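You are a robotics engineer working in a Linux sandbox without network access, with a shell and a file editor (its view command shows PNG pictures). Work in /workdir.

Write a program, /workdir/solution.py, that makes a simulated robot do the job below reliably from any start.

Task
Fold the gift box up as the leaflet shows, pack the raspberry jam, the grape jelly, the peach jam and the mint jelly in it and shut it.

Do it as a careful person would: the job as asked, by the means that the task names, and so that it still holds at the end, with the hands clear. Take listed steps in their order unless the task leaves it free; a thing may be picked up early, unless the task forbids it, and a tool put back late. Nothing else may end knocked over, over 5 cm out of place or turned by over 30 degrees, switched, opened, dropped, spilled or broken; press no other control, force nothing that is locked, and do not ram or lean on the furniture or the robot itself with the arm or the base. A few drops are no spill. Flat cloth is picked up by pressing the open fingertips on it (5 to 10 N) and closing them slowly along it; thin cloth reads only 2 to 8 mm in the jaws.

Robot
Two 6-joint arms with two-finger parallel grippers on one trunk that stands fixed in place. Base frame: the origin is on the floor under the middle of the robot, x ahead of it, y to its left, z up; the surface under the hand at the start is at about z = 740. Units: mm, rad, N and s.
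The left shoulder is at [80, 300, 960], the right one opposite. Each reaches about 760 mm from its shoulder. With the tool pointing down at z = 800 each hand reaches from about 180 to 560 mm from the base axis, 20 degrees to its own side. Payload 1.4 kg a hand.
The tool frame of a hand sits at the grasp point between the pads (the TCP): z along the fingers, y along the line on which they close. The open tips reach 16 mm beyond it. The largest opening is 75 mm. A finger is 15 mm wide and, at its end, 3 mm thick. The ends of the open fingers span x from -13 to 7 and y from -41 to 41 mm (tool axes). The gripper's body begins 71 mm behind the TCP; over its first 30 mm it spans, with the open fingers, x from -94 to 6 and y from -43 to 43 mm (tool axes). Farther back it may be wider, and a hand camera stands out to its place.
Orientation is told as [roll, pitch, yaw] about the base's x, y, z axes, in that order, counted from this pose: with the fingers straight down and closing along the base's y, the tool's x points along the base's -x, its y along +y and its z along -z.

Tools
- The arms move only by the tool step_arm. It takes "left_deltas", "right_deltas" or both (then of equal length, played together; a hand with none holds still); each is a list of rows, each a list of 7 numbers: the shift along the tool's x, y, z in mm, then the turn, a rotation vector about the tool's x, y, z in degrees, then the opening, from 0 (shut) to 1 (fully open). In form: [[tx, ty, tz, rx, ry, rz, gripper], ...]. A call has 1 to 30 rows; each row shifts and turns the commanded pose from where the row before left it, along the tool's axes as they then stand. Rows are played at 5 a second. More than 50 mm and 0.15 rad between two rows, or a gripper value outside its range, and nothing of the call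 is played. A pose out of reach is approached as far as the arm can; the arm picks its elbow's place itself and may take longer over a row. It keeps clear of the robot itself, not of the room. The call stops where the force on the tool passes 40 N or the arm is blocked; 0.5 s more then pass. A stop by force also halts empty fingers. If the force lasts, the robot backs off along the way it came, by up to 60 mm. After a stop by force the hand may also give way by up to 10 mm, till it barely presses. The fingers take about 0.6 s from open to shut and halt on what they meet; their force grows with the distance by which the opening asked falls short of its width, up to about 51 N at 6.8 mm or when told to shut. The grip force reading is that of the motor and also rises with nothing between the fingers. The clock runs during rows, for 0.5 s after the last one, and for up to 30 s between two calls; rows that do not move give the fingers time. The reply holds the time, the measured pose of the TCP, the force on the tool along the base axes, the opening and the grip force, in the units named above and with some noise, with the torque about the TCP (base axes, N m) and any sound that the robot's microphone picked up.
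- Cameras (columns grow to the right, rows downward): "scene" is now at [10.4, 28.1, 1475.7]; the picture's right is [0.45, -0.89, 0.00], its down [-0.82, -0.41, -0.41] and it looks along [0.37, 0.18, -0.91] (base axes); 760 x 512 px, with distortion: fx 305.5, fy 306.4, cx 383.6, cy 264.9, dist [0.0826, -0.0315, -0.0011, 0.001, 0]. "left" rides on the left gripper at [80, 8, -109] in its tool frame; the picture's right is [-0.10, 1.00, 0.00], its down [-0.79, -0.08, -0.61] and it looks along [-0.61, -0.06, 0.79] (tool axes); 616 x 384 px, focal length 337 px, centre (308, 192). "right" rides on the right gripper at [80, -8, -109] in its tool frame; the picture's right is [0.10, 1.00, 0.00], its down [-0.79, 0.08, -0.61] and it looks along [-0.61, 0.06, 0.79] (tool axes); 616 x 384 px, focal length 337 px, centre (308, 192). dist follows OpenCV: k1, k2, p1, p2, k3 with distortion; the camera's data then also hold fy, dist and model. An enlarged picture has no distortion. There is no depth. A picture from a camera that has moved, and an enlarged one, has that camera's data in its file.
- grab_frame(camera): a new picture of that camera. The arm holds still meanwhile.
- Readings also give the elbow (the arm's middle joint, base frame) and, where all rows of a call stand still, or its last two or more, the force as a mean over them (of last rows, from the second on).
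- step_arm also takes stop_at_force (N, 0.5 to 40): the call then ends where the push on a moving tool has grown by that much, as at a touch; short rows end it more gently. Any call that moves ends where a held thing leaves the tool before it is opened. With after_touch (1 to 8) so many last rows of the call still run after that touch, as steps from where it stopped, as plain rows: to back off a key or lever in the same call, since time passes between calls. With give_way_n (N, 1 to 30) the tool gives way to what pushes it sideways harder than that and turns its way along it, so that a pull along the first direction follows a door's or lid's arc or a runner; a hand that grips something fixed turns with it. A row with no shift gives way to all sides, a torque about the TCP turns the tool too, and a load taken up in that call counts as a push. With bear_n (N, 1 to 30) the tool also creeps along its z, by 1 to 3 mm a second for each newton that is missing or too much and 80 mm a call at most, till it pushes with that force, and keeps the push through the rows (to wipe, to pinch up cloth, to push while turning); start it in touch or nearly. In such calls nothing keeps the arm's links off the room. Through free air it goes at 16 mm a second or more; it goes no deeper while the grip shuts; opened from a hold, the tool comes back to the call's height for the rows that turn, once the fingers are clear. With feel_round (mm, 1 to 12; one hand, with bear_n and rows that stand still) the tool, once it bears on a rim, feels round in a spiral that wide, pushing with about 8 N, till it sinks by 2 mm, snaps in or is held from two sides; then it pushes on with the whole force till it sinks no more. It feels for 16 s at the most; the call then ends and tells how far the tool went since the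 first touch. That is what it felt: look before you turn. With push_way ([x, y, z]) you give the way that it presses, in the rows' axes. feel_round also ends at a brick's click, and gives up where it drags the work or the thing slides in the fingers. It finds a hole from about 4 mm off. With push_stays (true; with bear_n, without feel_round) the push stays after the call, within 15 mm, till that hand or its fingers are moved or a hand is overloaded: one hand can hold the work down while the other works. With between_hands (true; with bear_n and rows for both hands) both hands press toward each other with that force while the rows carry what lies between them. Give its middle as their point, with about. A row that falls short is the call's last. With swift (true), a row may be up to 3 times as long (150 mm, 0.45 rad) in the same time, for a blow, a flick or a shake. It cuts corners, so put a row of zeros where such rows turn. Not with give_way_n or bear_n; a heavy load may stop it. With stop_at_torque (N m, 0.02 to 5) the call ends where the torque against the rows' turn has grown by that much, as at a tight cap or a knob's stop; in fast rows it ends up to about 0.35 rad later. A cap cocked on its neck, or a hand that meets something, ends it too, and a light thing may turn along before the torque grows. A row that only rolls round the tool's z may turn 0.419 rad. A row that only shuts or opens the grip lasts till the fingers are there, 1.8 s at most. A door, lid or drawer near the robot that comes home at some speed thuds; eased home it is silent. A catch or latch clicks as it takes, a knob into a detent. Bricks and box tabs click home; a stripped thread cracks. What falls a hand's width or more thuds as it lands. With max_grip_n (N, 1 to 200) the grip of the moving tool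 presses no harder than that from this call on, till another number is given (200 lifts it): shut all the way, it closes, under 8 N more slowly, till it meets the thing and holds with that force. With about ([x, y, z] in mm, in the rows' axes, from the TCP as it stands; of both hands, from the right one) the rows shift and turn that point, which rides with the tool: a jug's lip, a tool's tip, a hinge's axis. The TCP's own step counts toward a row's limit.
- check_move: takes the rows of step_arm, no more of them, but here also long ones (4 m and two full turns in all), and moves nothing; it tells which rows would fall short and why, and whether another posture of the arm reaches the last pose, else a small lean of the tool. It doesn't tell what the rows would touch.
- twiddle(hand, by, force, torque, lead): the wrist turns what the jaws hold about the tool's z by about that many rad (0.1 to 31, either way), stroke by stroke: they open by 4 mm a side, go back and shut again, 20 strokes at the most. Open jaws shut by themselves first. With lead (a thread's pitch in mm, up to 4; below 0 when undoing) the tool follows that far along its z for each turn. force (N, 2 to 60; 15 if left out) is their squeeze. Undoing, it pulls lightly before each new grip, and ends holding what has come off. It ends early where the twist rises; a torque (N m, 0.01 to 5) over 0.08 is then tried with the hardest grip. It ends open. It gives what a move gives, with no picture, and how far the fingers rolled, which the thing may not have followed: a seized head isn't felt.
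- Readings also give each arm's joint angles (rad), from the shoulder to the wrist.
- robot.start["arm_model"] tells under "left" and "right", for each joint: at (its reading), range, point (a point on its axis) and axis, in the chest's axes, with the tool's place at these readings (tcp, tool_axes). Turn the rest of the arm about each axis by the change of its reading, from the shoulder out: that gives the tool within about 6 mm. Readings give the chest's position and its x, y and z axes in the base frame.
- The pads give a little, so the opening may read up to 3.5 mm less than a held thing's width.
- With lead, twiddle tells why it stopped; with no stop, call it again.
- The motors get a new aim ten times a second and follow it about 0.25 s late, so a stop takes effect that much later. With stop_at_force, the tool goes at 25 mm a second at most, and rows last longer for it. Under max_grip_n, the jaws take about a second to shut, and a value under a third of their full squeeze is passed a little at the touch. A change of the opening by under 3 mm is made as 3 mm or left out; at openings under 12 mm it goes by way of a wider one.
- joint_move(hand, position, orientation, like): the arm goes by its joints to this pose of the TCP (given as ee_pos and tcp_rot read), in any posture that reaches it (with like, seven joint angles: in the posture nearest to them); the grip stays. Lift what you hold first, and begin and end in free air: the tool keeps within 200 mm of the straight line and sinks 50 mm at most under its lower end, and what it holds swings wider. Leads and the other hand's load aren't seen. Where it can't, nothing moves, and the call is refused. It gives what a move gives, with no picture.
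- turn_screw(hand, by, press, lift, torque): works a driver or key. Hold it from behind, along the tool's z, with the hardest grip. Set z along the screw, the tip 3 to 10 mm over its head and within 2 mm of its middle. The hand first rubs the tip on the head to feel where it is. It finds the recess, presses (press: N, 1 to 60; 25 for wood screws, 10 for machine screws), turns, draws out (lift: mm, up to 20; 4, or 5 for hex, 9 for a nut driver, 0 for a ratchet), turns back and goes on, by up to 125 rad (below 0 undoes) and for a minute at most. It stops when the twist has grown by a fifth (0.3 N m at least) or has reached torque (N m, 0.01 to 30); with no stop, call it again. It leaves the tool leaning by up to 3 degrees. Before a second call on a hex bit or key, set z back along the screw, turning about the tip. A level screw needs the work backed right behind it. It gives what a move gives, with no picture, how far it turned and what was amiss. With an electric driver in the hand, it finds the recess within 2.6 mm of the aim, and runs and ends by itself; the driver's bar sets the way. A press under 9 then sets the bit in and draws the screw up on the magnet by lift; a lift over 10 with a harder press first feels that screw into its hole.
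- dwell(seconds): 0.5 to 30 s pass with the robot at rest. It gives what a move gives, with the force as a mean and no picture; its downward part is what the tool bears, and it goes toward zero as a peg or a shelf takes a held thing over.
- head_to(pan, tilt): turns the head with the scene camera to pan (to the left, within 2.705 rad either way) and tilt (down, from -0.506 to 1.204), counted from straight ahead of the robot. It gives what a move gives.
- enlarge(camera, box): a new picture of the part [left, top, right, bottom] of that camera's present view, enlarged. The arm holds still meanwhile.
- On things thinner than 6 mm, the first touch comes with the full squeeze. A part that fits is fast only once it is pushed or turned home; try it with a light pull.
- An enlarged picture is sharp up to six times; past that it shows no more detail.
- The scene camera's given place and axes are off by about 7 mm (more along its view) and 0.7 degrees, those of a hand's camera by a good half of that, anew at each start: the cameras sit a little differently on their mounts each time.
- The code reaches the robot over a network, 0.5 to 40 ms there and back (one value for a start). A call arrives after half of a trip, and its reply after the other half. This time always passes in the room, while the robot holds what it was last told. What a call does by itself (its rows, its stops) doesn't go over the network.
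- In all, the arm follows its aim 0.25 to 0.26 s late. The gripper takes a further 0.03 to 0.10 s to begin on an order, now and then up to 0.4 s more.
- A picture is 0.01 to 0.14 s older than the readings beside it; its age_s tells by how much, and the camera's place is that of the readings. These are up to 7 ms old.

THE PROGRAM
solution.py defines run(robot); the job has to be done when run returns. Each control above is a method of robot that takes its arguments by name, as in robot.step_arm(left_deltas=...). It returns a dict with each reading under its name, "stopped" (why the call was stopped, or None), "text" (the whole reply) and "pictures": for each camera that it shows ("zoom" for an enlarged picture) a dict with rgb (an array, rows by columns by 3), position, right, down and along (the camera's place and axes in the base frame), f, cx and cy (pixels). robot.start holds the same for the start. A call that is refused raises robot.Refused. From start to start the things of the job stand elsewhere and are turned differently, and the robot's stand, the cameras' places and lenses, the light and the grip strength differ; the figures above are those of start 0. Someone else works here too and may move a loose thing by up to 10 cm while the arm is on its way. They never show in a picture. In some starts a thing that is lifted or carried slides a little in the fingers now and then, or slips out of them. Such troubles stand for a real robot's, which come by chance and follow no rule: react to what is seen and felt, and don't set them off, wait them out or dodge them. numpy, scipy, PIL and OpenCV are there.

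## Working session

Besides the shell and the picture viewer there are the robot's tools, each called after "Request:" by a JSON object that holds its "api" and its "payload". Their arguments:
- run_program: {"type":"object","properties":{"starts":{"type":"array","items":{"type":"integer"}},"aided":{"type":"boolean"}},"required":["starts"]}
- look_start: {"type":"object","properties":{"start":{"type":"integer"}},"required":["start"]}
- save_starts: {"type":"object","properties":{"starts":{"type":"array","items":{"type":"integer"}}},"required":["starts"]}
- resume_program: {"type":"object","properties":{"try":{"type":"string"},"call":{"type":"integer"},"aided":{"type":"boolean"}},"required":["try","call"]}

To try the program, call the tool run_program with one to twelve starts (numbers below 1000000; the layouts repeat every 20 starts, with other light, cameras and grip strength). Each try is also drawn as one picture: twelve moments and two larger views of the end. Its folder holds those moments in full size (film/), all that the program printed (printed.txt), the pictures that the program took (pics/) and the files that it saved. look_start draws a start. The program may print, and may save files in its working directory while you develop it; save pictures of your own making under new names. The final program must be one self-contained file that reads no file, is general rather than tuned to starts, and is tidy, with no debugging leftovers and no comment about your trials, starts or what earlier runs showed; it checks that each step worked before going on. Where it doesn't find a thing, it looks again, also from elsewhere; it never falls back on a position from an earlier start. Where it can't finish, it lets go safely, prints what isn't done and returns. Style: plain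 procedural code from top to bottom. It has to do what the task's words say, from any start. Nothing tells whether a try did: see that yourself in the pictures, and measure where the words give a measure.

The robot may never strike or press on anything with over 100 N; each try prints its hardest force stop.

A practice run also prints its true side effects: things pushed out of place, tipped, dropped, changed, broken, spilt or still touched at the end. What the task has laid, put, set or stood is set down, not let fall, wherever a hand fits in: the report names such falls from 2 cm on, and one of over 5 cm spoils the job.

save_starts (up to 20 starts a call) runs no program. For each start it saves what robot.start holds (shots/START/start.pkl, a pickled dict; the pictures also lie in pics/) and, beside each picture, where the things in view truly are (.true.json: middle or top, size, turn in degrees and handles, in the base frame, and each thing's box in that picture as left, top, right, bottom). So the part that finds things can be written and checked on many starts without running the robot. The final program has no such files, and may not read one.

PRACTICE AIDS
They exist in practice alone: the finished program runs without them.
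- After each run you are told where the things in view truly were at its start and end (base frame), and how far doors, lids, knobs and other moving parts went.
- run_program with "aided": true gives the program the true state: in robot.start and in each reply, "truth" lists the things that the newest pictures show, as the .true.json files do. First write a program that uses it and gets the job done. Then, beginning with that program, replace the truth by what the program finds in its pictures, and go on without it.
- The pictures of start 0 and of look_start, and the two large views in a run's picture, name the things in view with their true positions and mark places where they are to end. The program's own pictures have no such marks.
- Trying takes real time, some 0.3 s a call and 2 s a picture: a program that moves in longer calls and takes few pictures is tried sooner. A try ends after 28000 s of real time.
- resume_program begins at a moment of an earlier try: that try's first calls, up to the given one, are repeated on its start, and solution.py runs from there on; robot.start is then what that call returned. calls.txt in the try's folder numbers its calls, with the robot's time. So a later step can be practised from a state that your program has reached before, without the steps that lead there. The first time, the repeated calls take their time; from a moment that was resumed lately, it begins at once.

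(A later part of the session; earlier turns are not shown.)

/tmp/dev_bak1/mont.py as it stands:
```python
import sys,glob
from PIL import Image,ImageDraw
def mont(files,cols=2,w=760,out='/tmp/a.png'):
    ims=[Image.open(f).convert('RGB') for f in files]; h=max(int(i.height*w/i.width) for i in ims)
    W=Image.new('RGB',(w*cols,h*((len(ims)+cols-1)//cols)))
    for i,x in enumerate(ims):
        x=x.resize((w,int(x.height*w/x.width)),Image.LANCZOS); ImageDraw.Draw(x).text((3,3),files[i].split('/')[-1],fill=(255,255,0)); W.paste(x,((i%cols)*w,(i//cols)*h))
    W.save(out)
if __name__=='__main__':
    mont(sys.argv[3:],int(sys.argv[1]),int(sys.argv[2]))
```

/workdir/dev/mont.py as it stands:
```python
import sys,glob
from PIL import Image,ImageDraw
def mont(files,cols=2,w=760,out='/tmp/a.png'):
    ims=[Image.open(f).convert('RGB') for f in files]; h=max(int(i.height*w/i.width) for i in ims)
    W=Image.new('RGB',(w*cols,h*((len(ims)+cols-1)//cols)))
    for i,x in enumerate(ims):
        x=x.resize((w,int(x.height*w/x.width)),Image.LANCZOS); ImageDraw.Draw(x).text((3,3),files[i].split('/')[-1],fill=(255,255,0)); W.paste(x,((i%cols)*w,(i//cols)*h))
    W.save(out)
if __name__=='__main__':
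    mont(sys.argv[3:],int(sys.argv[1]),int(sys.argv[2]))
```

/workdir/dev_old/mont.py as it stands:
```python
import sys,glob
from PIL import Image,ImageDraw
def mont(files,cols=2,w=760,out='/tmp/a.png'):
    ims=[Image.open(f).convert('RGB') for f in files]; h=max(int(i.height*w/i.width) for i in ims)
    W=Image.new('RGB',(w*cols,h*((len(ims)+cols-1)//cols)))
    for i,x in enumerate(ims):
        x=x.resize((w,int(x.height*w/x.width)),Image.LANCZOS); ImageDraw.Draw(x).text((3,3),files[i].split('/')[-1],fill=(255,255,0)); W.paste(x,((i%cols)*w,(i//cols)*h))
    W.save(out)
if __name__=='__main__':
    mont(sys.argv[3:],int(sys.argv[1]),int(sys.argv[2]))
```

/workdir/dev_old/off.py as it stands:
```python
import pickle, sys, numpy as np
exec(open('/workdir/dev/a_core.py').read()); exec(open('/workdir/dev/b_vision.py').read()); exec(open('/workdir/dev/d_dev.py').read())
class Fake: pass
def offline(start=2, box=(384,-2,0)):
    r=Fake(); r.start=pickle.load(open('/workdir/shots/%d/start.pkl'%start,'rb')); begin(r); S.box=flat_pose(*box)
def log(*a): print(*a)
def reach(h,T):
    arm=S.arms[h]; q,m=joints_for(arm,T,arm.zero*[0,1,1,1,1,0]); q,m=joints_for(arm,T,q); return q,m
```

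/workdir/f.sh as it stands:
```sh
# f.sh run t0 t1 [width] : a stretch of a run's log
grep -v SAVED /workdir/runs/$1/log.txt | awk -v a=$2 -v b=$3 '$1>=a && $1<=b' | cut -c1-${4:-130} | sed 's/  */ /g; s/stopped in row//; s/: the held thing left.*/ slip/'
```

View /tmp/a.png

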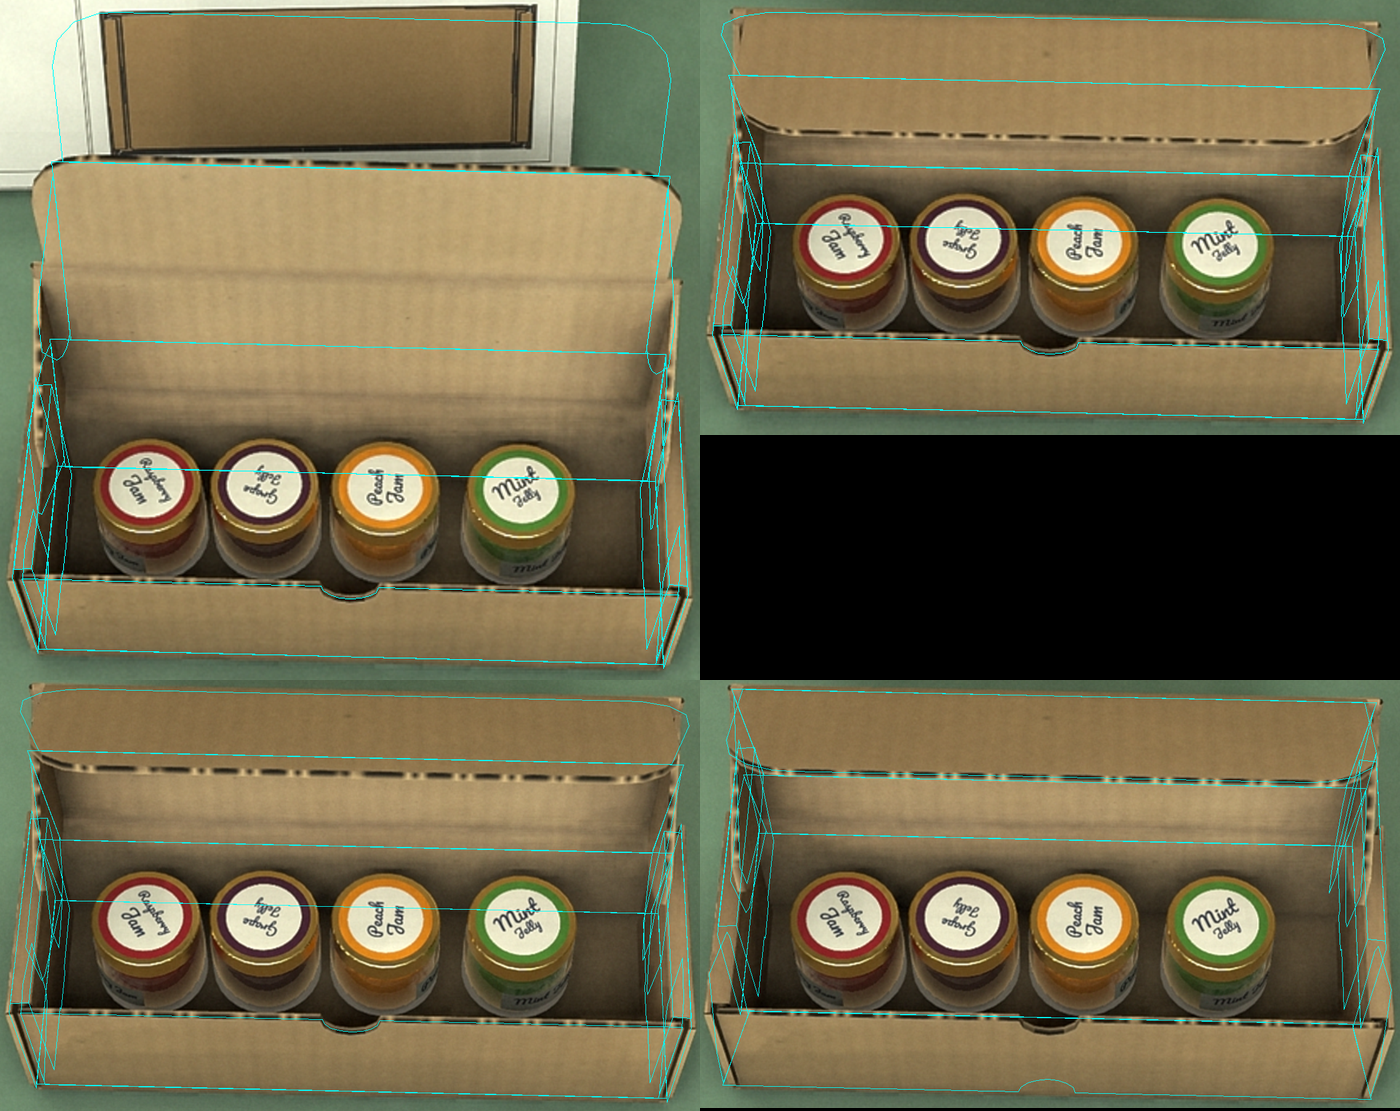

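```bash
cd /workdir; sh f.sh 055_start21 150 400 190 | grep -v "out of reach" | grep -v "MISS" | head -90
```

```text
 151.3 left view 499 misses 0.5 1.6 True
 153.4 left view 627 misses 1.9 1.9 True
 156.8 left view 524 misses 1.3 2.0 True
 160.2 left view 585 misses 1.3 1.9 True
 162.9 left view 282 misses 2.1 2.1 True
 165.2 left view 315 misses 1.7 2.2 True
 168.9 left view 650 misses 1.9 2.1 False
 171.9 left view 498 misses 1.4 2.0 True
 177.8 right view 565 misses 0.8 1.9 True
 180.2 right view 453 misses 0.6 1.9 True
 182.3 right view 544 misses 0.7 2.0 True
 185.0 right view 491 misses 1.4 2.0 True
 188.4 right view 660 misses 1.0 2.1 True
 191.2 right view 265 misses 1.0 2.0 True
 193.7 right view 325 misses 2.0 2.1 True
 197.2 right view 600 misses 1.7 2.0 False
 200.2 right view 450 misses 1.0 2.1 True
 204.8 blank [326.1 9.8] -3.5 0.8 816
 204.8 ===== raise the front wall 0
 207.8 astride TRUTH ([338.0, 9.0, 742.0], -93.0, 0) 
 226.3 grip l -36,106,2 e 0,2,1 F -5,-3,21 g70 
 226.3 grip r -40,-110,3 e 3,2,0 F -3,-1,24 g67 
 228.0 tilt 8 l -37,107,2 e 1,1,1 F 0,-1,18 g69 front=11 
 229.1 tilt 17 l -38,108,2 e 2,0,1 F -3,-1,17 g69 front=20 
 251.0 grip l -37,107,2 e 1,1,1 F -4,-1,15 g69 front=7 
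 251.0 grip r -41,-111,3 e 3,3,0 F -2,-2,26 g67 
 252.7 tilt 8 l -38,107,2 e 2,1,1 F -1,-1,15 g68 front=18 
 253.6 tilt 16 l -38,107,2 e 2,1,1 F -1,0,15 g68 front=26 
 255.5 STOP  4 (right hand) slip
 256.2 tilt 28 l -42,109,3 e 4,-1,1 F -2,0,20 g63 front=13 
 257.4 tilt 38 l -44,110,4 e 6,-2,0 F -4,-1,17 g63 
 263.0 deep r -48,-110,4 e 20,2,-2 F -4,0,32 g55 front=34 
 267.5 STOP  2 (right hand): the force on the tool passed its limit at 40 N (the readings are from after the
 269.9 deep l -37,108,2 e 6,0,1 F -2,-1,23 g29 front=64 
 271.2 STOP  2 (left hand) slip
 272.2 over l -38,110,2 e 8,-2,1 F -2,-1,18 g27 front=76 
 272.2 over r -40,-109,3 e 9,1,0 F -3,-1,20 g26 
 273.8 over l -39,110,2 e 8,-2,1 F -3,-1,14 g17 front=92 
 273.8 over r -41,-109,3 e 9,1,0 F -4,0,18 g16 
 275.2 over l -41,111,3 e 10,-3,0 F -5,0,12 g14 front=106 
 275.2 over r -40,-109,4 e 9,1,-1 F -4,1,16 g13 
 277.1 over l -37,113,7 e 6,-5,-4 F -6,-11,24 g9 front=117 RFE=2 
 277.1 over r -37,-109,10 e 7,1,-7 F -3,8,26 g10 
 278.4 STOP  3 (right hand): the force on the tool passed its limit at 42 N (the readings are from after the
 278.4 TROUBLE  3 (right hand): the force on the tool passed its limit at 42 N (the readings are from after the stop); th
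 293.7 LOOK 351,-33,-7 true 363,-34,-6 front=70
 293.7 LOOK 351,-33,-6 true 363,-34,-6 front=70
 293.7 ===== slide the blank straight 0
 301.3 grip r -46,-30,16 e -1,0,-1 F 0,0,0 g2 front=69 RFE=1 
 307.9 LOOK 324,3,0 true 335,3,0 front=70
 307.9 ===== raise the back wall 0
 317.2 grip l -44,50,17 e -3,0,-3 F 0,0,0 g2 back=2 
 320.5 under r 209,-81,5 e -2,-1,-1 F 0,-2,0 g0 LO=3 LT=2 
 330.2 press l 10,-9,3 e 0,-1,0 F -2,0,24 g74 back=5 lid=2 
 331.4 f r 205,-83,29 e -1,1,3 F 2,0,-2 g0 back=11 lid=5 
 332.4 f r 194,-80,56 e 1,0,4 F 0,-1,-2 g0 back=19 lid=9 
 333.5 f r 180,-77,90 e -2,3,4 F 2,-3,-4 g0 back=33 
 334.7 f r 154,-73,127 e -4,1,-1 F 3,-3,-3 g0 back=50 
 335.9 f r 123,-73,147 e -1,1,-1 F 3,-3,-4 g0 back=63 
 336.8 f r 103,-71,156 e -2,-1,-1 F 3,-3,-1 g0 back=71 
 336.8 up TRUTH ([338.0, 14.0, 741.0], -87.0, 0) 
 346.1 press l 9,241,2 e 1,-3,1 F 0,-2,16 g0 LO=-0 LT=-0 lid=2 
 347.3 f r 161,-73,112 e 0,1,4 F 3,1,-1 g0 
 348.4 f r 128,-71,143 e -1,1,0 F 3,0,-3 g0 LT=1 lid=4 
 349.6 f r 91,-71,160 e -1,1,0 F 2,0,-2 g0 LO=3 lid=5 
 351.1 f r 45,-60,168 e 0,0,-2 F 1,-1,1 g0 LT=3 lid=7 
 352.4 f r 2,-50,157 e 1,0,0 F -1,-1,1 g0 LO=-0 LT=-0 
 353.5 f r -28,-44,132 e -2,-1,0 F 3,0,-1 g0 back=83 
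 354.7 f r -46,-46,107 e -2,1,-1 F 2,0,1 g0 back=87 
 355.6 f r -62,-43,88 e -1,-2,-1 F 3,0,0 g0 back=98 lid=5 
 356.4 f r -63,-44,87 e 0,-1,1 F 2,0,2 g0 
 356.4 over TRUTH ([259.0, 30.0, 742.0], -106.0, 0) 
 371.1 LOOK 248,32,-16 true 259,30,-16 front=68 back=52
 371.1 LOOK 250,31,-16 true 259,30,-16 front=66 back=55
 371.1 ===== raise the back wall 1
 387.0 press l 9,242,2 e 1,-4,1 F 0,-1,15 g0 lid=1 
 387.9 f r 161,-72,115 e -1,0,1 F 0,0,-2 g0 
 389.0 f r 128,-69,143 e -1,-1,0 F 1,1,-2 g0 LO=2 
 390.2 f r 92,-70,158 e -1,0,1 F 2,-1,-1 g0 
 391.5 f r 46,-61,166 e -1,1,0 F 0,-1,0 g0 LO=3 lid=4 
 392.9 f r 7,-49,158 e -4,-1,0 F 2,-1,-1 g0 
 394.1 f r -29,-46,132 e 0,1,0 F 1,-2,1 g0 LO=1 
 395.3 f r -52,-43,113 e 4,-2,-7 F 0,0,3 g0 RFE=4 
 396.2 f r -50,-33,97 e -12,-12,-10 F 7,-3,7 g0 back=134 lid=2 tuck=-5 
 397.2 f r -51,-33,96 e -11,-12,-9 F 8,-1,11 g0 tuck=-7 
 397.2 over TRUTH ([257.0, 31.0, 741.0], -106.0, 0) 
```

```bash
cd /workdir; sh f.sh 055_start31 150 260 260 | grep -v "view" | head -40; echo; sh f.sh 055_start38 150 300 260 | grep -v "view" | head -20
```

```text
 153.3 blank [320.2 -7.3] -1.5 0.8 829
 212.3 blank [320.2 -7.3] -1.5 0.8 828
 212.3 ===== raise the front wall 0
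 215.9 astride TRUTH ([317.0, -7.0, 742.0], -92.0, 0) 
 218.7 STOP right hand out of reach, approached as far as the arm can: row 1 (row 1: the arm would meet the robot's body; short by 5.0 mm and 0.017 rad)
 220.0 STOP right hand out of reach, approached as far as the arm can: row 1 (row 1: the arm would meet the robot's body; short by 5.0 mm and 0.017 rad)
 220.9 STOP right hand out of reach, approached as far as the arm can: row 2 (row 2: the arm would meet the robot's body; short by 5.0 mm and 0.017 rad)
 220.9 grip l -37,113,0 e -4,2,-2 F 1,0,29 g71 right hand out of reach, approached as far as the arm can: row 2 (row 2: the arm
 220.9 grip r -40,-108,2 e -2,-2,-1 F -3,1,22 g67 right hand out of reach, approached as far as the arm can: row 2 (row 2: the arm
 222.3 STOP  3 (left hand): the force on the tool passed its limit at 40 N (the readings are from after the 
 222.3 TROUBLE  3 (left hand): the force on the tool passed its limit at 40 N (the readings are from after the stop); the
 235.8 LOOK 320,-8,-2 true 317,-7,-2 front=0
 235.8 ===== raise the front wall 1
 240.9 astride TRUTH ([317.0, -7.0, 742.0], -92.0, 0) 
 243.8 STOP right hand out of reach, approached as far as the arm can: row 1 (row 1: the arm would meet the robot's body; short by 5.0 mm and 0.017 rad)
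 245.1 STOP right hand out of reach, approached as far as the arm can: row 1 (row 1: the arm would meet the robot's body; short by 5.0 mm and 0.017 rad)
 246.1 STOP right hand out of reach, approached as far as the arm can: row 2 (row 2: the arm would meet the robot's body; short by 4.0 mm and 0.017 rad)
 246.1 grip l -41,109,0 e -5,3,-2 F 2,1,30 g67 right hand out of reach, approached as far as the arm can: row 2 (row 2: the arm
 246.1 grip r -41,-107,2 e -3,-3,-1 F -3,3,22 g65 right hand out of reach, approached as far as the arm can: row 2 (row 2: the arm
 247.2 STOP  3 (left hand): the force on the tool passed its limit at 42 N (the readings are from after the 
 247.2 TROUBLE  3 (left hand): the force on the tool passed its limit at 42 N (the readings are from after the stop); the

 179.1 blank [328.6 4.3] 0.9 0.8 836
 179.1 ===== raise the front wall 0
 182.1 STOP  10 (left hand): the arm was blocked (arm near the other arm); the commanded pose is now the mea
 182.1 TROUBLE  10 (left hand): the arm was blocked (arm near the other arm); the commanded pose is now the measured one
 193.4 LOOK 329,4,1 true 332,5,0 front=0
 193.4 ===== raise the front wall 1
 197.0 STOP left hand out of reach, approached as far as the arm can: row 10 (row 10: the arm would meet the other arm; short by 4.0 mm and 0.017 rad)
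 197.0 astride TRUTH ([332.0, 5.0, 742.0], -90.0, 0) 
 197.8 STOP left hand out of reach, approached as far as the arm can: row 1 (row 1: the arm would meet the other arm; short by 19.0 mm and 0.0 rad)
 198.6 STOP left hand out of reach, approached as far as the arm can: row 1 (row 1: the arm would meet the other arm; short by 40.0 mm and 0.017 rad)
 199.3 STOP left hand out of reach, approached as far as the arm can: row 1 (row 1: the arm would meet the other arm; short by 35.0 mm and 0.0 rad)
 200.1 STOP left hand out of reach, approached as far as the arm can: row 1 (row 1: the arm would meet the other arm; short by 25.0 mm and 0.0 rad)
 200.1 TROUBLE left hand out of reach, approached as far as the arm can: row 1 (row 1: the arm would meet the other arm; short by 25.0 
 213.3 LOOK 329,4,1 true 332,5,0 front=0
 213.3 ===== raise the front wall 2
 216.9 STOP left hand out of reach, approached as far as the arm can: row 10 (row 10: the arm would meet the other arm; short by 4.0 mm and 0.017 rad)
 216.9 astride TRUTH ([332.0, 5.0, 742.0], -90.0, 0) 
 217.9 STOP left hand out of reach, approached as far as the arm can: row 2 (row 2: the arm would meet the other arm; short by 10.0 mm and 0.0 rad)
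 218.7 STOP left hand out of reach, approached as far as the arm can: row 1 (row 1: the arm would meet the other arm; short by 18.0 mm and 0.0 rad)
 219.6 STOP left hand out of reach, approached as far as the arm can: row 1 (row 1: the arm would meet the other arm; short by 21.0 mm and 0.0 rad)
```

```bash
cd /workdir; ls runs/055_start21/ runs/055_start21/film; awk '$2>325 && $2<375' runs/055_start21/calls.txt | head -40 | cut -c1-120; ls runs/055_start21/pics | tail -30 | grep png; sh f.sh 055_start23 290 350 120 | grep -A24 "raise the back"
```

```text
runs/055_start21/:
cal.pkl
calls.txt
film
film.png
log.txt
look_0196.pkl
look_0197.pkl
look_0204.pkl
look_0244.pkl
look_0245.pkl
look_0266.pkl
look_0277.pkl
look_0289.pkl
look_0301.pkl
pics
printed.txt
raise_the_back_wall0.pkl
raise_the_back_wall1.pkl
raise_the_front_wall0.pkl
slide_the_blank_into_reach0.pkl
slide_the_blank_straight0.pkl
slide_the_box_into_reach0.pkl
slide_the_box_into_reach1.pkl
slide_the_box_into_reach2.pkl
solution.py
stand_the_jars_aside0.pkl
stand_the_jars_aside1.pkl
stand_the_jars_aside2.pkl

runs/055_start21/film:
00_0s.png
01_18s.png
02_37s.png
03_64s.png
04_90s.png
05_116s.png
06_146s.png
07_185s.png
08_251s.png
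09_311s.png
10_386s.png
11_461s.png
212 326.5 s step_arm
213 327.2 s step_arm
214 329.2 s step_arm
215 330.2 s step_arm
216 331.4 s step_arm
217 332.4 s step_arm
218 333.5 s step_arm
219 334.7 s step_arm
220 335.9 s step_arm
221 336.8 s step_arm
222 336.8 s enlarge
223 338.6 s step_arm
224 340.6 s step_arm
225 342.4 s step_arm
226 343.2 s step_arm
227 345.2 s step_arm
228 346.1 s step_arm
229 347.3 s step_arm
230 348.4 s step_arm
231 349.6 s step_arm
232 351.1 s step_arm
233 352.4 s step_arm
234 353.5 s step_arm
235 354.7 s step_arm
236 355.6 s step_arm
237 356.4 s step_arm
238 356.4 s enlarge
239 361.0 s dwell
240 365.8 s step_arm
241 367.7 s step_arm
242 370.3 s step_arm
243 371.1 s step_arm
244 371.1 s enlarge
245 373.0 s enlarge
178_scene.png
179_zoom.png
181_zoom.png
225_zoom.png
226_zoom.png
234_zoom.png
254_zoom.png
271_zoom.png
278_zoom.png
279_zoom.png
296_zoom.png
302_zoom.png
314_zoom.png
326_zoom.png
339_zoom.png
```

```bash
cd /workdir; python3 dev/mont.py 2 700 runs/055_start21/pics/{254,271,278,296}_zoom.png; for s in 23 26 29 35 37; do echo == $s; grep -A19 "===== raise the back wall 0" runs/055_start$s/log.txt | cut -c1-100 | tail -11; done
```

```text
== 23
 305.8  f r 100,-72,156 e 1,0,0 F 3,-3,-2 g0 back=72 
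 305.8 up TRUTH ([342.0, 26.0, 741.0], -86.0, 0) 
 314.1 press l 9,241,2 e 1,-3,1 F 0,-1,19 g0 LO=-0 LT=-0 lid=1 
 315.2  f r 160,-72,114 e 1,0,2 F 3,1,-2 g0  
 316.3  f r 131,-72,142 e -3,2,1 F 4,0,-1 g0 LO=3 lid=4 
 317.4  f r 93,-71,161 e -3,1,-2 F 4,-3,1 g0 LT=1 lid=6 
 318.8  f r 41,-60,167 e 4,0,0 F 2,-2,0 g0  
 319.9  f r 3,-50,159 e 0,0,-1 F 2,0,0 g0 LO=0 LT=-0 
 321.0  f r -30,-43,135 e 1,-2,-3 F 2,0,1 g0  
 322.1  f r -49,-44,110 e 1,-1,-4 F 1,0,2 g0  
 323.1  f r -61,-44,89 e -1,-1,-2 F 2,0,4 g0 LBE=-2 lid=9 
== 26
 244.2  f r 102,-71,155 e -1,-1,0 F 3,-3,-4 g0 back=71 
 244.2 up TRUTH ([335.0, 7.0, 741.0], -83.0, 0) 
 252.6 press l 10,240,2 e 0,-2,1 F 0,0,23 g0 LO=-0 LT=-0 lid=2 
 253.7  f r 163,-73,114 e -2,1,2 F 3,0,-1 g0  
 254.8  f r 129,-70,143 e -2,0,0 F 2,0,-1 g0 LO=2 lid=5 
 255.9  f r 93,-70,160 e -3,0,-1 F 4,-2,0 g0 lid=6 
 257.3  f r 45,-60,167 e 0,0,-1 F 1,-2,1 g0 LO=4 LT=2 
 258.4  f r 5,-50,157 e -2,0,1 F 3,0,-1 g0  
 259.6  f r -32,-45,133 e 3,0,-2 F -1,0,2 g0 LO=0 LT=-0 
 260.7  f r -49,-44,108 e 1,-1,-2 F -1,1,2 g0  
 261.6  f r -64,-44,91 e 1,-1,-3 F 1,-1,3 g0 LBE=-2 lid=10 
== 29
 393.8  f r 101,-72,156 e 0,0,0 F 3,-4,-1 g0 back=72 
 393.8 up TRUTH ([339.0, 16.0, 741.0], -86.0, 0) 
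 402.3 press l 9,237,3 e 1,1,0 F 0,1,25 g0 LO=-0 LT=-0 lid=2 
 403.4  f r 163,-72,114 e -2,0,1 F 2,0,-1 g0  
 404.6  f r 129,-70,142 e -2,0,0 F 2,0,-2 g0 LO=3 lid=4 
 405.7  f r 93,-72,159 e -2,2,0 F 4,0,-1 g0 lid=6 
 407.0  f r 44,-60,168 e 1,0,-1 F 0,0,1 g0 LT=2 
 408.2  f r 4,-49,158 e -1,-1,0 F 2,0,0 g0 LO=-0 LT=-0 
 409.3  f r -30,-43,133 e 0,-2,-2 F 1,-1,0 g0  
 410.4  f r -50,-45,108 e 2,0,-1 F 0,-1,1 g0  
 411.4  f r -63,-45,89 e 0,0,-2 F 2,0,3 g0 LBE=-2 lid=11 
== 35
 264.6  f r 101,-71,156 e 0,-1,-1 F 3,-4,-2 g0 back=72 
 264.6 up TRUTH ([333.0, 17.0, 741.0], -81.0, 0) 
 274.0 press l 10,240,3 e 0,-2,0 F 2,0,22 g0 LO=-0 LT=-0 lid=1 
 275.2  f r 162,-73,114 e -1,1,2 F 3,1,-2 g0  
 276.3  f r 130,-71,143 e -3,1,0 F 3,0,-2 g0 LO=3 lid=4 
 277.5  f r 96,-70,161 e -6,0,-2 F 4,-2,0 g0 lid=6 
 278.8  f r 44,-58,168 e 1,-2,-2 F 2,-2,-1 g0 LT=2 
 280.0  f r 4,-50,158 e -1,0,0 F 3,0,-1 g0 LBE=-2 LO=0 LT=-0 
 281.1  f r -31,-44,133 e 2,-1,-2 F -2,-1,2 g0  
 282.3  f r -49,-45,108 e 1,0,-2 F 1,-1,1 g0  
 283.3  f r -63,-43,90 e 0,-2,-2 F 2,-1,2 g0 lid=11 
== 37
 232.5  f r 104,-72,155 e -3,0,0 F 3,-2,-2 g0 back=71 
 232.5 up TRUTH ([334.0, 12.0, 741.0], -90.0, 0) 
 240.9 press l 7,240,2 e 3,-2,1 F 0,1,24 g0 LO=-0 LT=-0 lid=2 
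 242.1  f r 162,-73,115 e -1,1,1 F 3,0,-1 g0  
 243.2  f r 130,-70,142 e -3,0,0 F 3,0,-1 g0 LO=2 lid=4 
 244.4  f r 91,-70,158 e 0,0,1 F 1,-1,-1 g0 lid=6 
 245.8  f r 48,-61,168 e -3,1,-1 F 4,-1,0 g0 LT=2 
 246.9  f r 3,-49,157 e 0,-1,0 F 2,-1,-1 g0 back=104 LO=-0 LT=-0 
 248.1  f r -31,-44,134 e 1,-1,-2 F -1,-1,1 g0  
 249.2  f r -49,-45,108 e 1,0,-2 F 1,-1,1 g0  
 250.3  f r -65,-45,89 e 2,0,-2 F 0,-2,4 g0 LBE=-2 lid=11 
```

View /tmp/a.png

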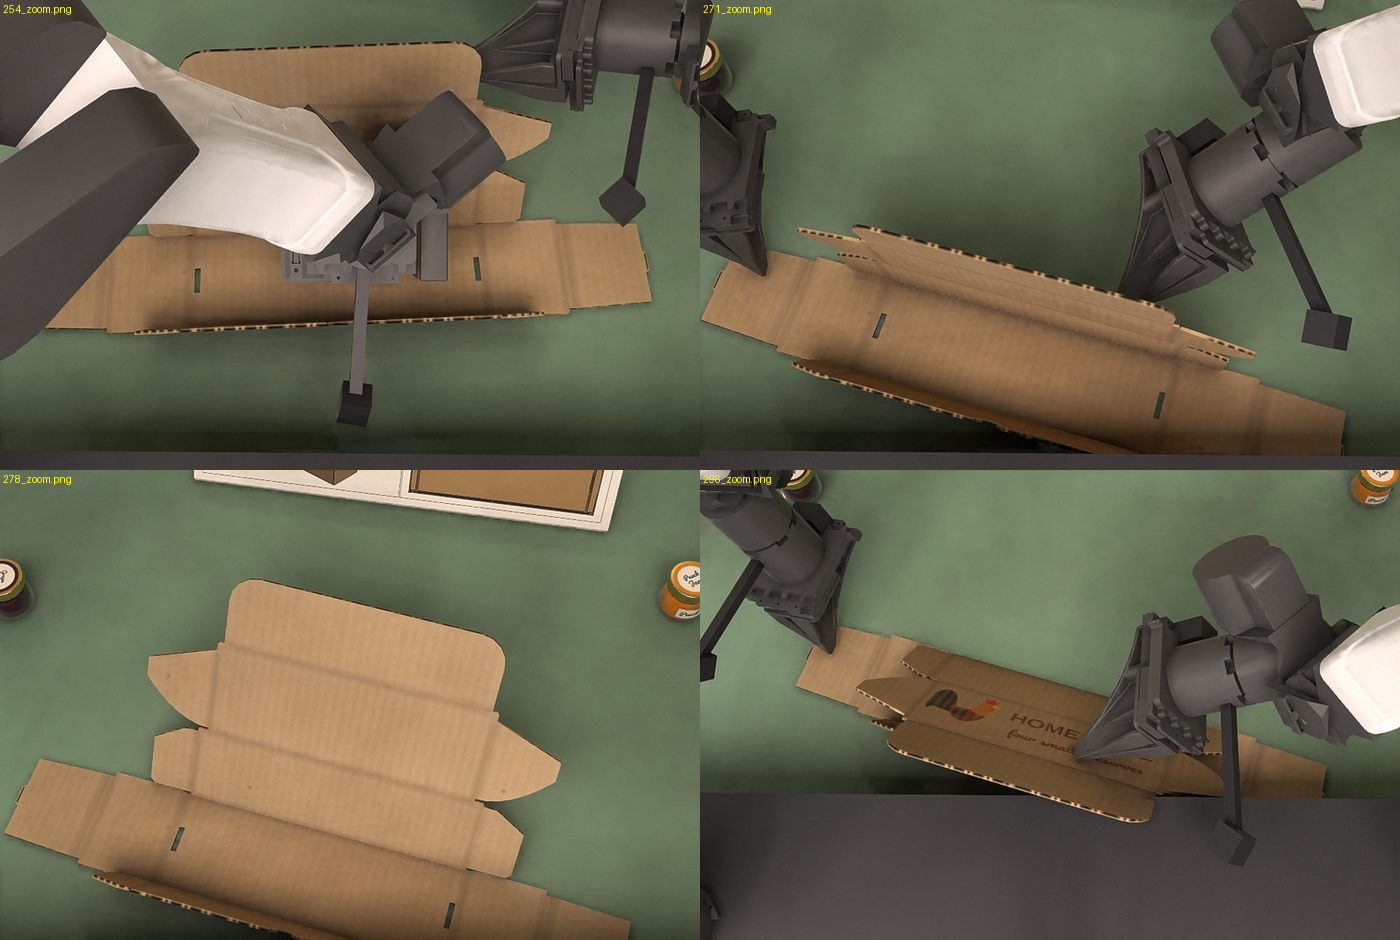

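```bash
cd /workdir; for s in 21 23 26 27 29 34 35 37; do echo == $s; grep -E "up TRUTH|over TRUTH|LOOK.*back=" runs/055_start$s/log.txt | head -3| cut -c1-100; grep -E "press l" runs/055_start$s/log.txt | sed -n 2p | cut -c1-70; done; sed -n 1,60p dev/dry.py
```

```text
== 21
 336.8 up TRUTH ([338.0, 14.0, 741.0], -87.0, 0) 
 356.4 over TRUTH ([259.0, 30.0, 742.0], -106.0, 0) 
 371.1 LOOK 248,32,-16 true 259,30,-16 front=68 back=52
 346.1 press l 9,241,2 e 1,-3,1 F 0,-2,16 g0 LO=-0 LT=-0 lid=2 
== 23
 305.8 up TRUTH ([342.0, 26.0, 741.0], -86.0, 0) 
 323.8 over TRUTH ([334.0, 26.0, 742.0], -87.0, 0) 
 338.3 LOOK 343,40,3 true 334,26,3 front=77 back=79
 314.1 press l 9,241,2 e 1,-3,1 F 0,-1,19 g0 LO=-0 LT=-0 lid=1 
== 26
 244.2 up TRUTH ([335.0, 7.0, 741.0], -83.0, 0) 
 262.4 over TRUTH ([333.0, 7.0, 742.0], -83.0, 0) 
 276.2 LOOK 320,6,6 true 333,7,7 front=77 back=79
 252.6 press l 10,240,2 e 0,-2,1 F 0,0,23 g0 LO=-0 LT=-0 lid=2 
== 27
 282.7 up TRUTH ([340.0, 18.0, 741.0], -87.0, 0) 
 300.6 over TRUTH ([330.0, 18.0, 742.0], -89.0, 0) 
 314.4 LOOK 330,18,1 true 330,18,1 front=78 back=78
 290.9 press l 8,240,1 e 2,-2,2 F 2,0,18 g0 LO=-0 LT=-0 lid=2 
== 29
 393.8 up TRUTH ([339.0, 16.0, 741.0], -86.0, 0) 
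 412.1 over TRUTH ([337.0, 16.0, 742.0], -87.0, 0) LBE=-3
 426.9 LOOK 350,18,4 true 337,16,3 front=76 back=79
 402.3 press l 9,237,3 e 1,1,0 F 0,1,25 g0 LO=-0 LT=-0 lid=2 
== 34
 285.8 up TRUTH ([318.0, 6.0, 741.0], -87.0, 0) 
 304.2 over TRUTH ([318.0, 6.0, 742.0], -87.0, 0) 
 318.7 LOOK 320,-3,3 true 317,6,3 front=78 back=80
 294.5 press l 2,238,3 e 8,0,0 F -1,2,30 g0 LO=-0 LT=-0 lid=2 
== 35
 264.6 up TRUTH ([333.0, 17.0, 741.0], -81.0, 0) 
 284.0 over TRUTH ([331.0, 17.0, 742.0], -81.0, 0) 
 299.5 LOOK 330,18,9 true 331,17,9 front=78 back=80
 274.0 press l 10,240,3 e 0,-2,0 F 2,0,22 g0 LO=-0 LT=-0 lid=1 
== 37
 232.5 up TRUTH ([334.0, 12.0, 741.0], -90.0, 0) 
 251.0 over TRUTH ([334.0, 13.0, 742.0], -90.0, 0) 
 265.2 LOOK 315,20,0 true 333,13,0 front=77 back=80
 240.9 press l 7,240,2 e 3,-2,1 F 0,1,24 g0 LO=-0 LT=-0 lid=2 
"""dry run with a stand-in robot that follows exactly"""
import sys
exec(open('/workdir/dev/off.py').read())
start=int(sys.argv[1]); QUIET=len(sys.argv)>2
START=pickle.load(open('/workdir/shots/%d/start.pkl'%start,'rb'))
TR={x['name']:x for x in json.load(open('/workdir/shots/%d/pics/000_scene.true.json'%start))['things']}
POSES=[]; STAGE=['']
class Dry:
    Refused=KeyError; start=START; n=0
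    def __init__(s): s.r=dict(START); s.r['text']=' click'; s.r['stopped']=None
    def step_arm(s,**k):
        n=0
        for h in HANDS:
            if h+'_deltas' not in k: continue
            arm=S.arms[h]; n=len(k[h+'_deltas']); T=arm.sent; q=arm.joints
            s.r[h+'_ee_pos']=T[:3,3]; s.r[h+'_tcp_rot']=Rotation.from_matrix(T[:3,:3]@DOWN).as_euler('xyz')
            j=np.zeros(7); j[JOINTS]=q; s.r[h+'_joint angles']=j; s.r[h+'_force']=np.zeros(3); s.r[h+'_wrist_torque']=np.zeros(3)
            s.r[h+'_finger_gap']=arm.gap if k.get('max_grip_n') not in (12,25) else {12:70,25:41}[k['max_grip_n']]
            if arm.load: s.r[h+'_finger_gap']=41
        s.r['t']+=0.5+0.2*n; s.n+=1; return dict(s.r)
    def dwell(s,seconds): s.r['t']+=seconds; return dict(s.r)
    def head_to(s,**k): return dict(s.r)
_rt=row_toward; WORST={}
def row_toward(hand,frame,gap,bias):
    r=_rt(hand,frame,gap,bias); q=S.arms[hand].joints; e=ease(hand,q); POSES.append((STAGE[0],hand,frame,gap,q,S.box))
    m,rad=arm_balls(hand,frame,gap,q); room=(cKDTree(np.vstack([S.leaflet,[0,0,0]])).query(m)[0]-rad).min()
    w=WORST.setdefault(STAGE[0],[9,999,999]); w[0]=min(w[0],e); w[1]=min(w[1],room); w[2]=min(w[2],(m[:-8,0]-rad[:-8]).min())
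    return r
def log(*a):
    if a[0]=='=====': STAGE[0]=a[1]
    if a[0] in ('MISS','tight way','TROUBLE','aside','FOLLOW ENDED'): print('  ',STAGE[0],*[np.round(x,1) if isinstance(x,(float,np.ndarray)) else x for x in a])
def nothing(*a,**k): pass
st=snap=save_state=look=find_blank=tab=look_at_lid=nothing
S.angles={}
def calibrate(v): pass
def find_jars(): pass
def sight_jar(h,n): return np.zeros(2)
def see_packed(): S.packed=[n for n in FLAVOURS if n not in S.jars]
_fp=free_place
def survey():
    park(*HANDS); b=TR['gift box']; S.box=flat_pose(*b['centre'][:2],(b['yaw']+180)%180-90)
    p=dict(START['pictures']['scene']); p['at']=told_pose(p); S.leaflet=spot_leaflet(p)
    p['rgb']=np.zeros_like(p['rgb'])+np.uint8([60,100,60]); S.wide=p
    S.jars={n:tuple(TR[n]['centre'][:2]) if n in TR else (560,350) for n in FLAVOURS}
begin(Dry()); STEPS[0]=('s',survey); t=time.time(); work_through(STEPS)
print('start',start,'sim',S.reply['t'],'calls',S.robot.n,'cpu %.0f'%(time.time()-t))
print('; '.join('%s %.2f/%.0f/%.0f'%(k,*v) for k,v in WORST.items() if v[0]<0.08 or v[1]<15 or v[2]<110))
pickle.dump(POSES,open('/tmp/poses%d.pkl'%start,'wb'))
```

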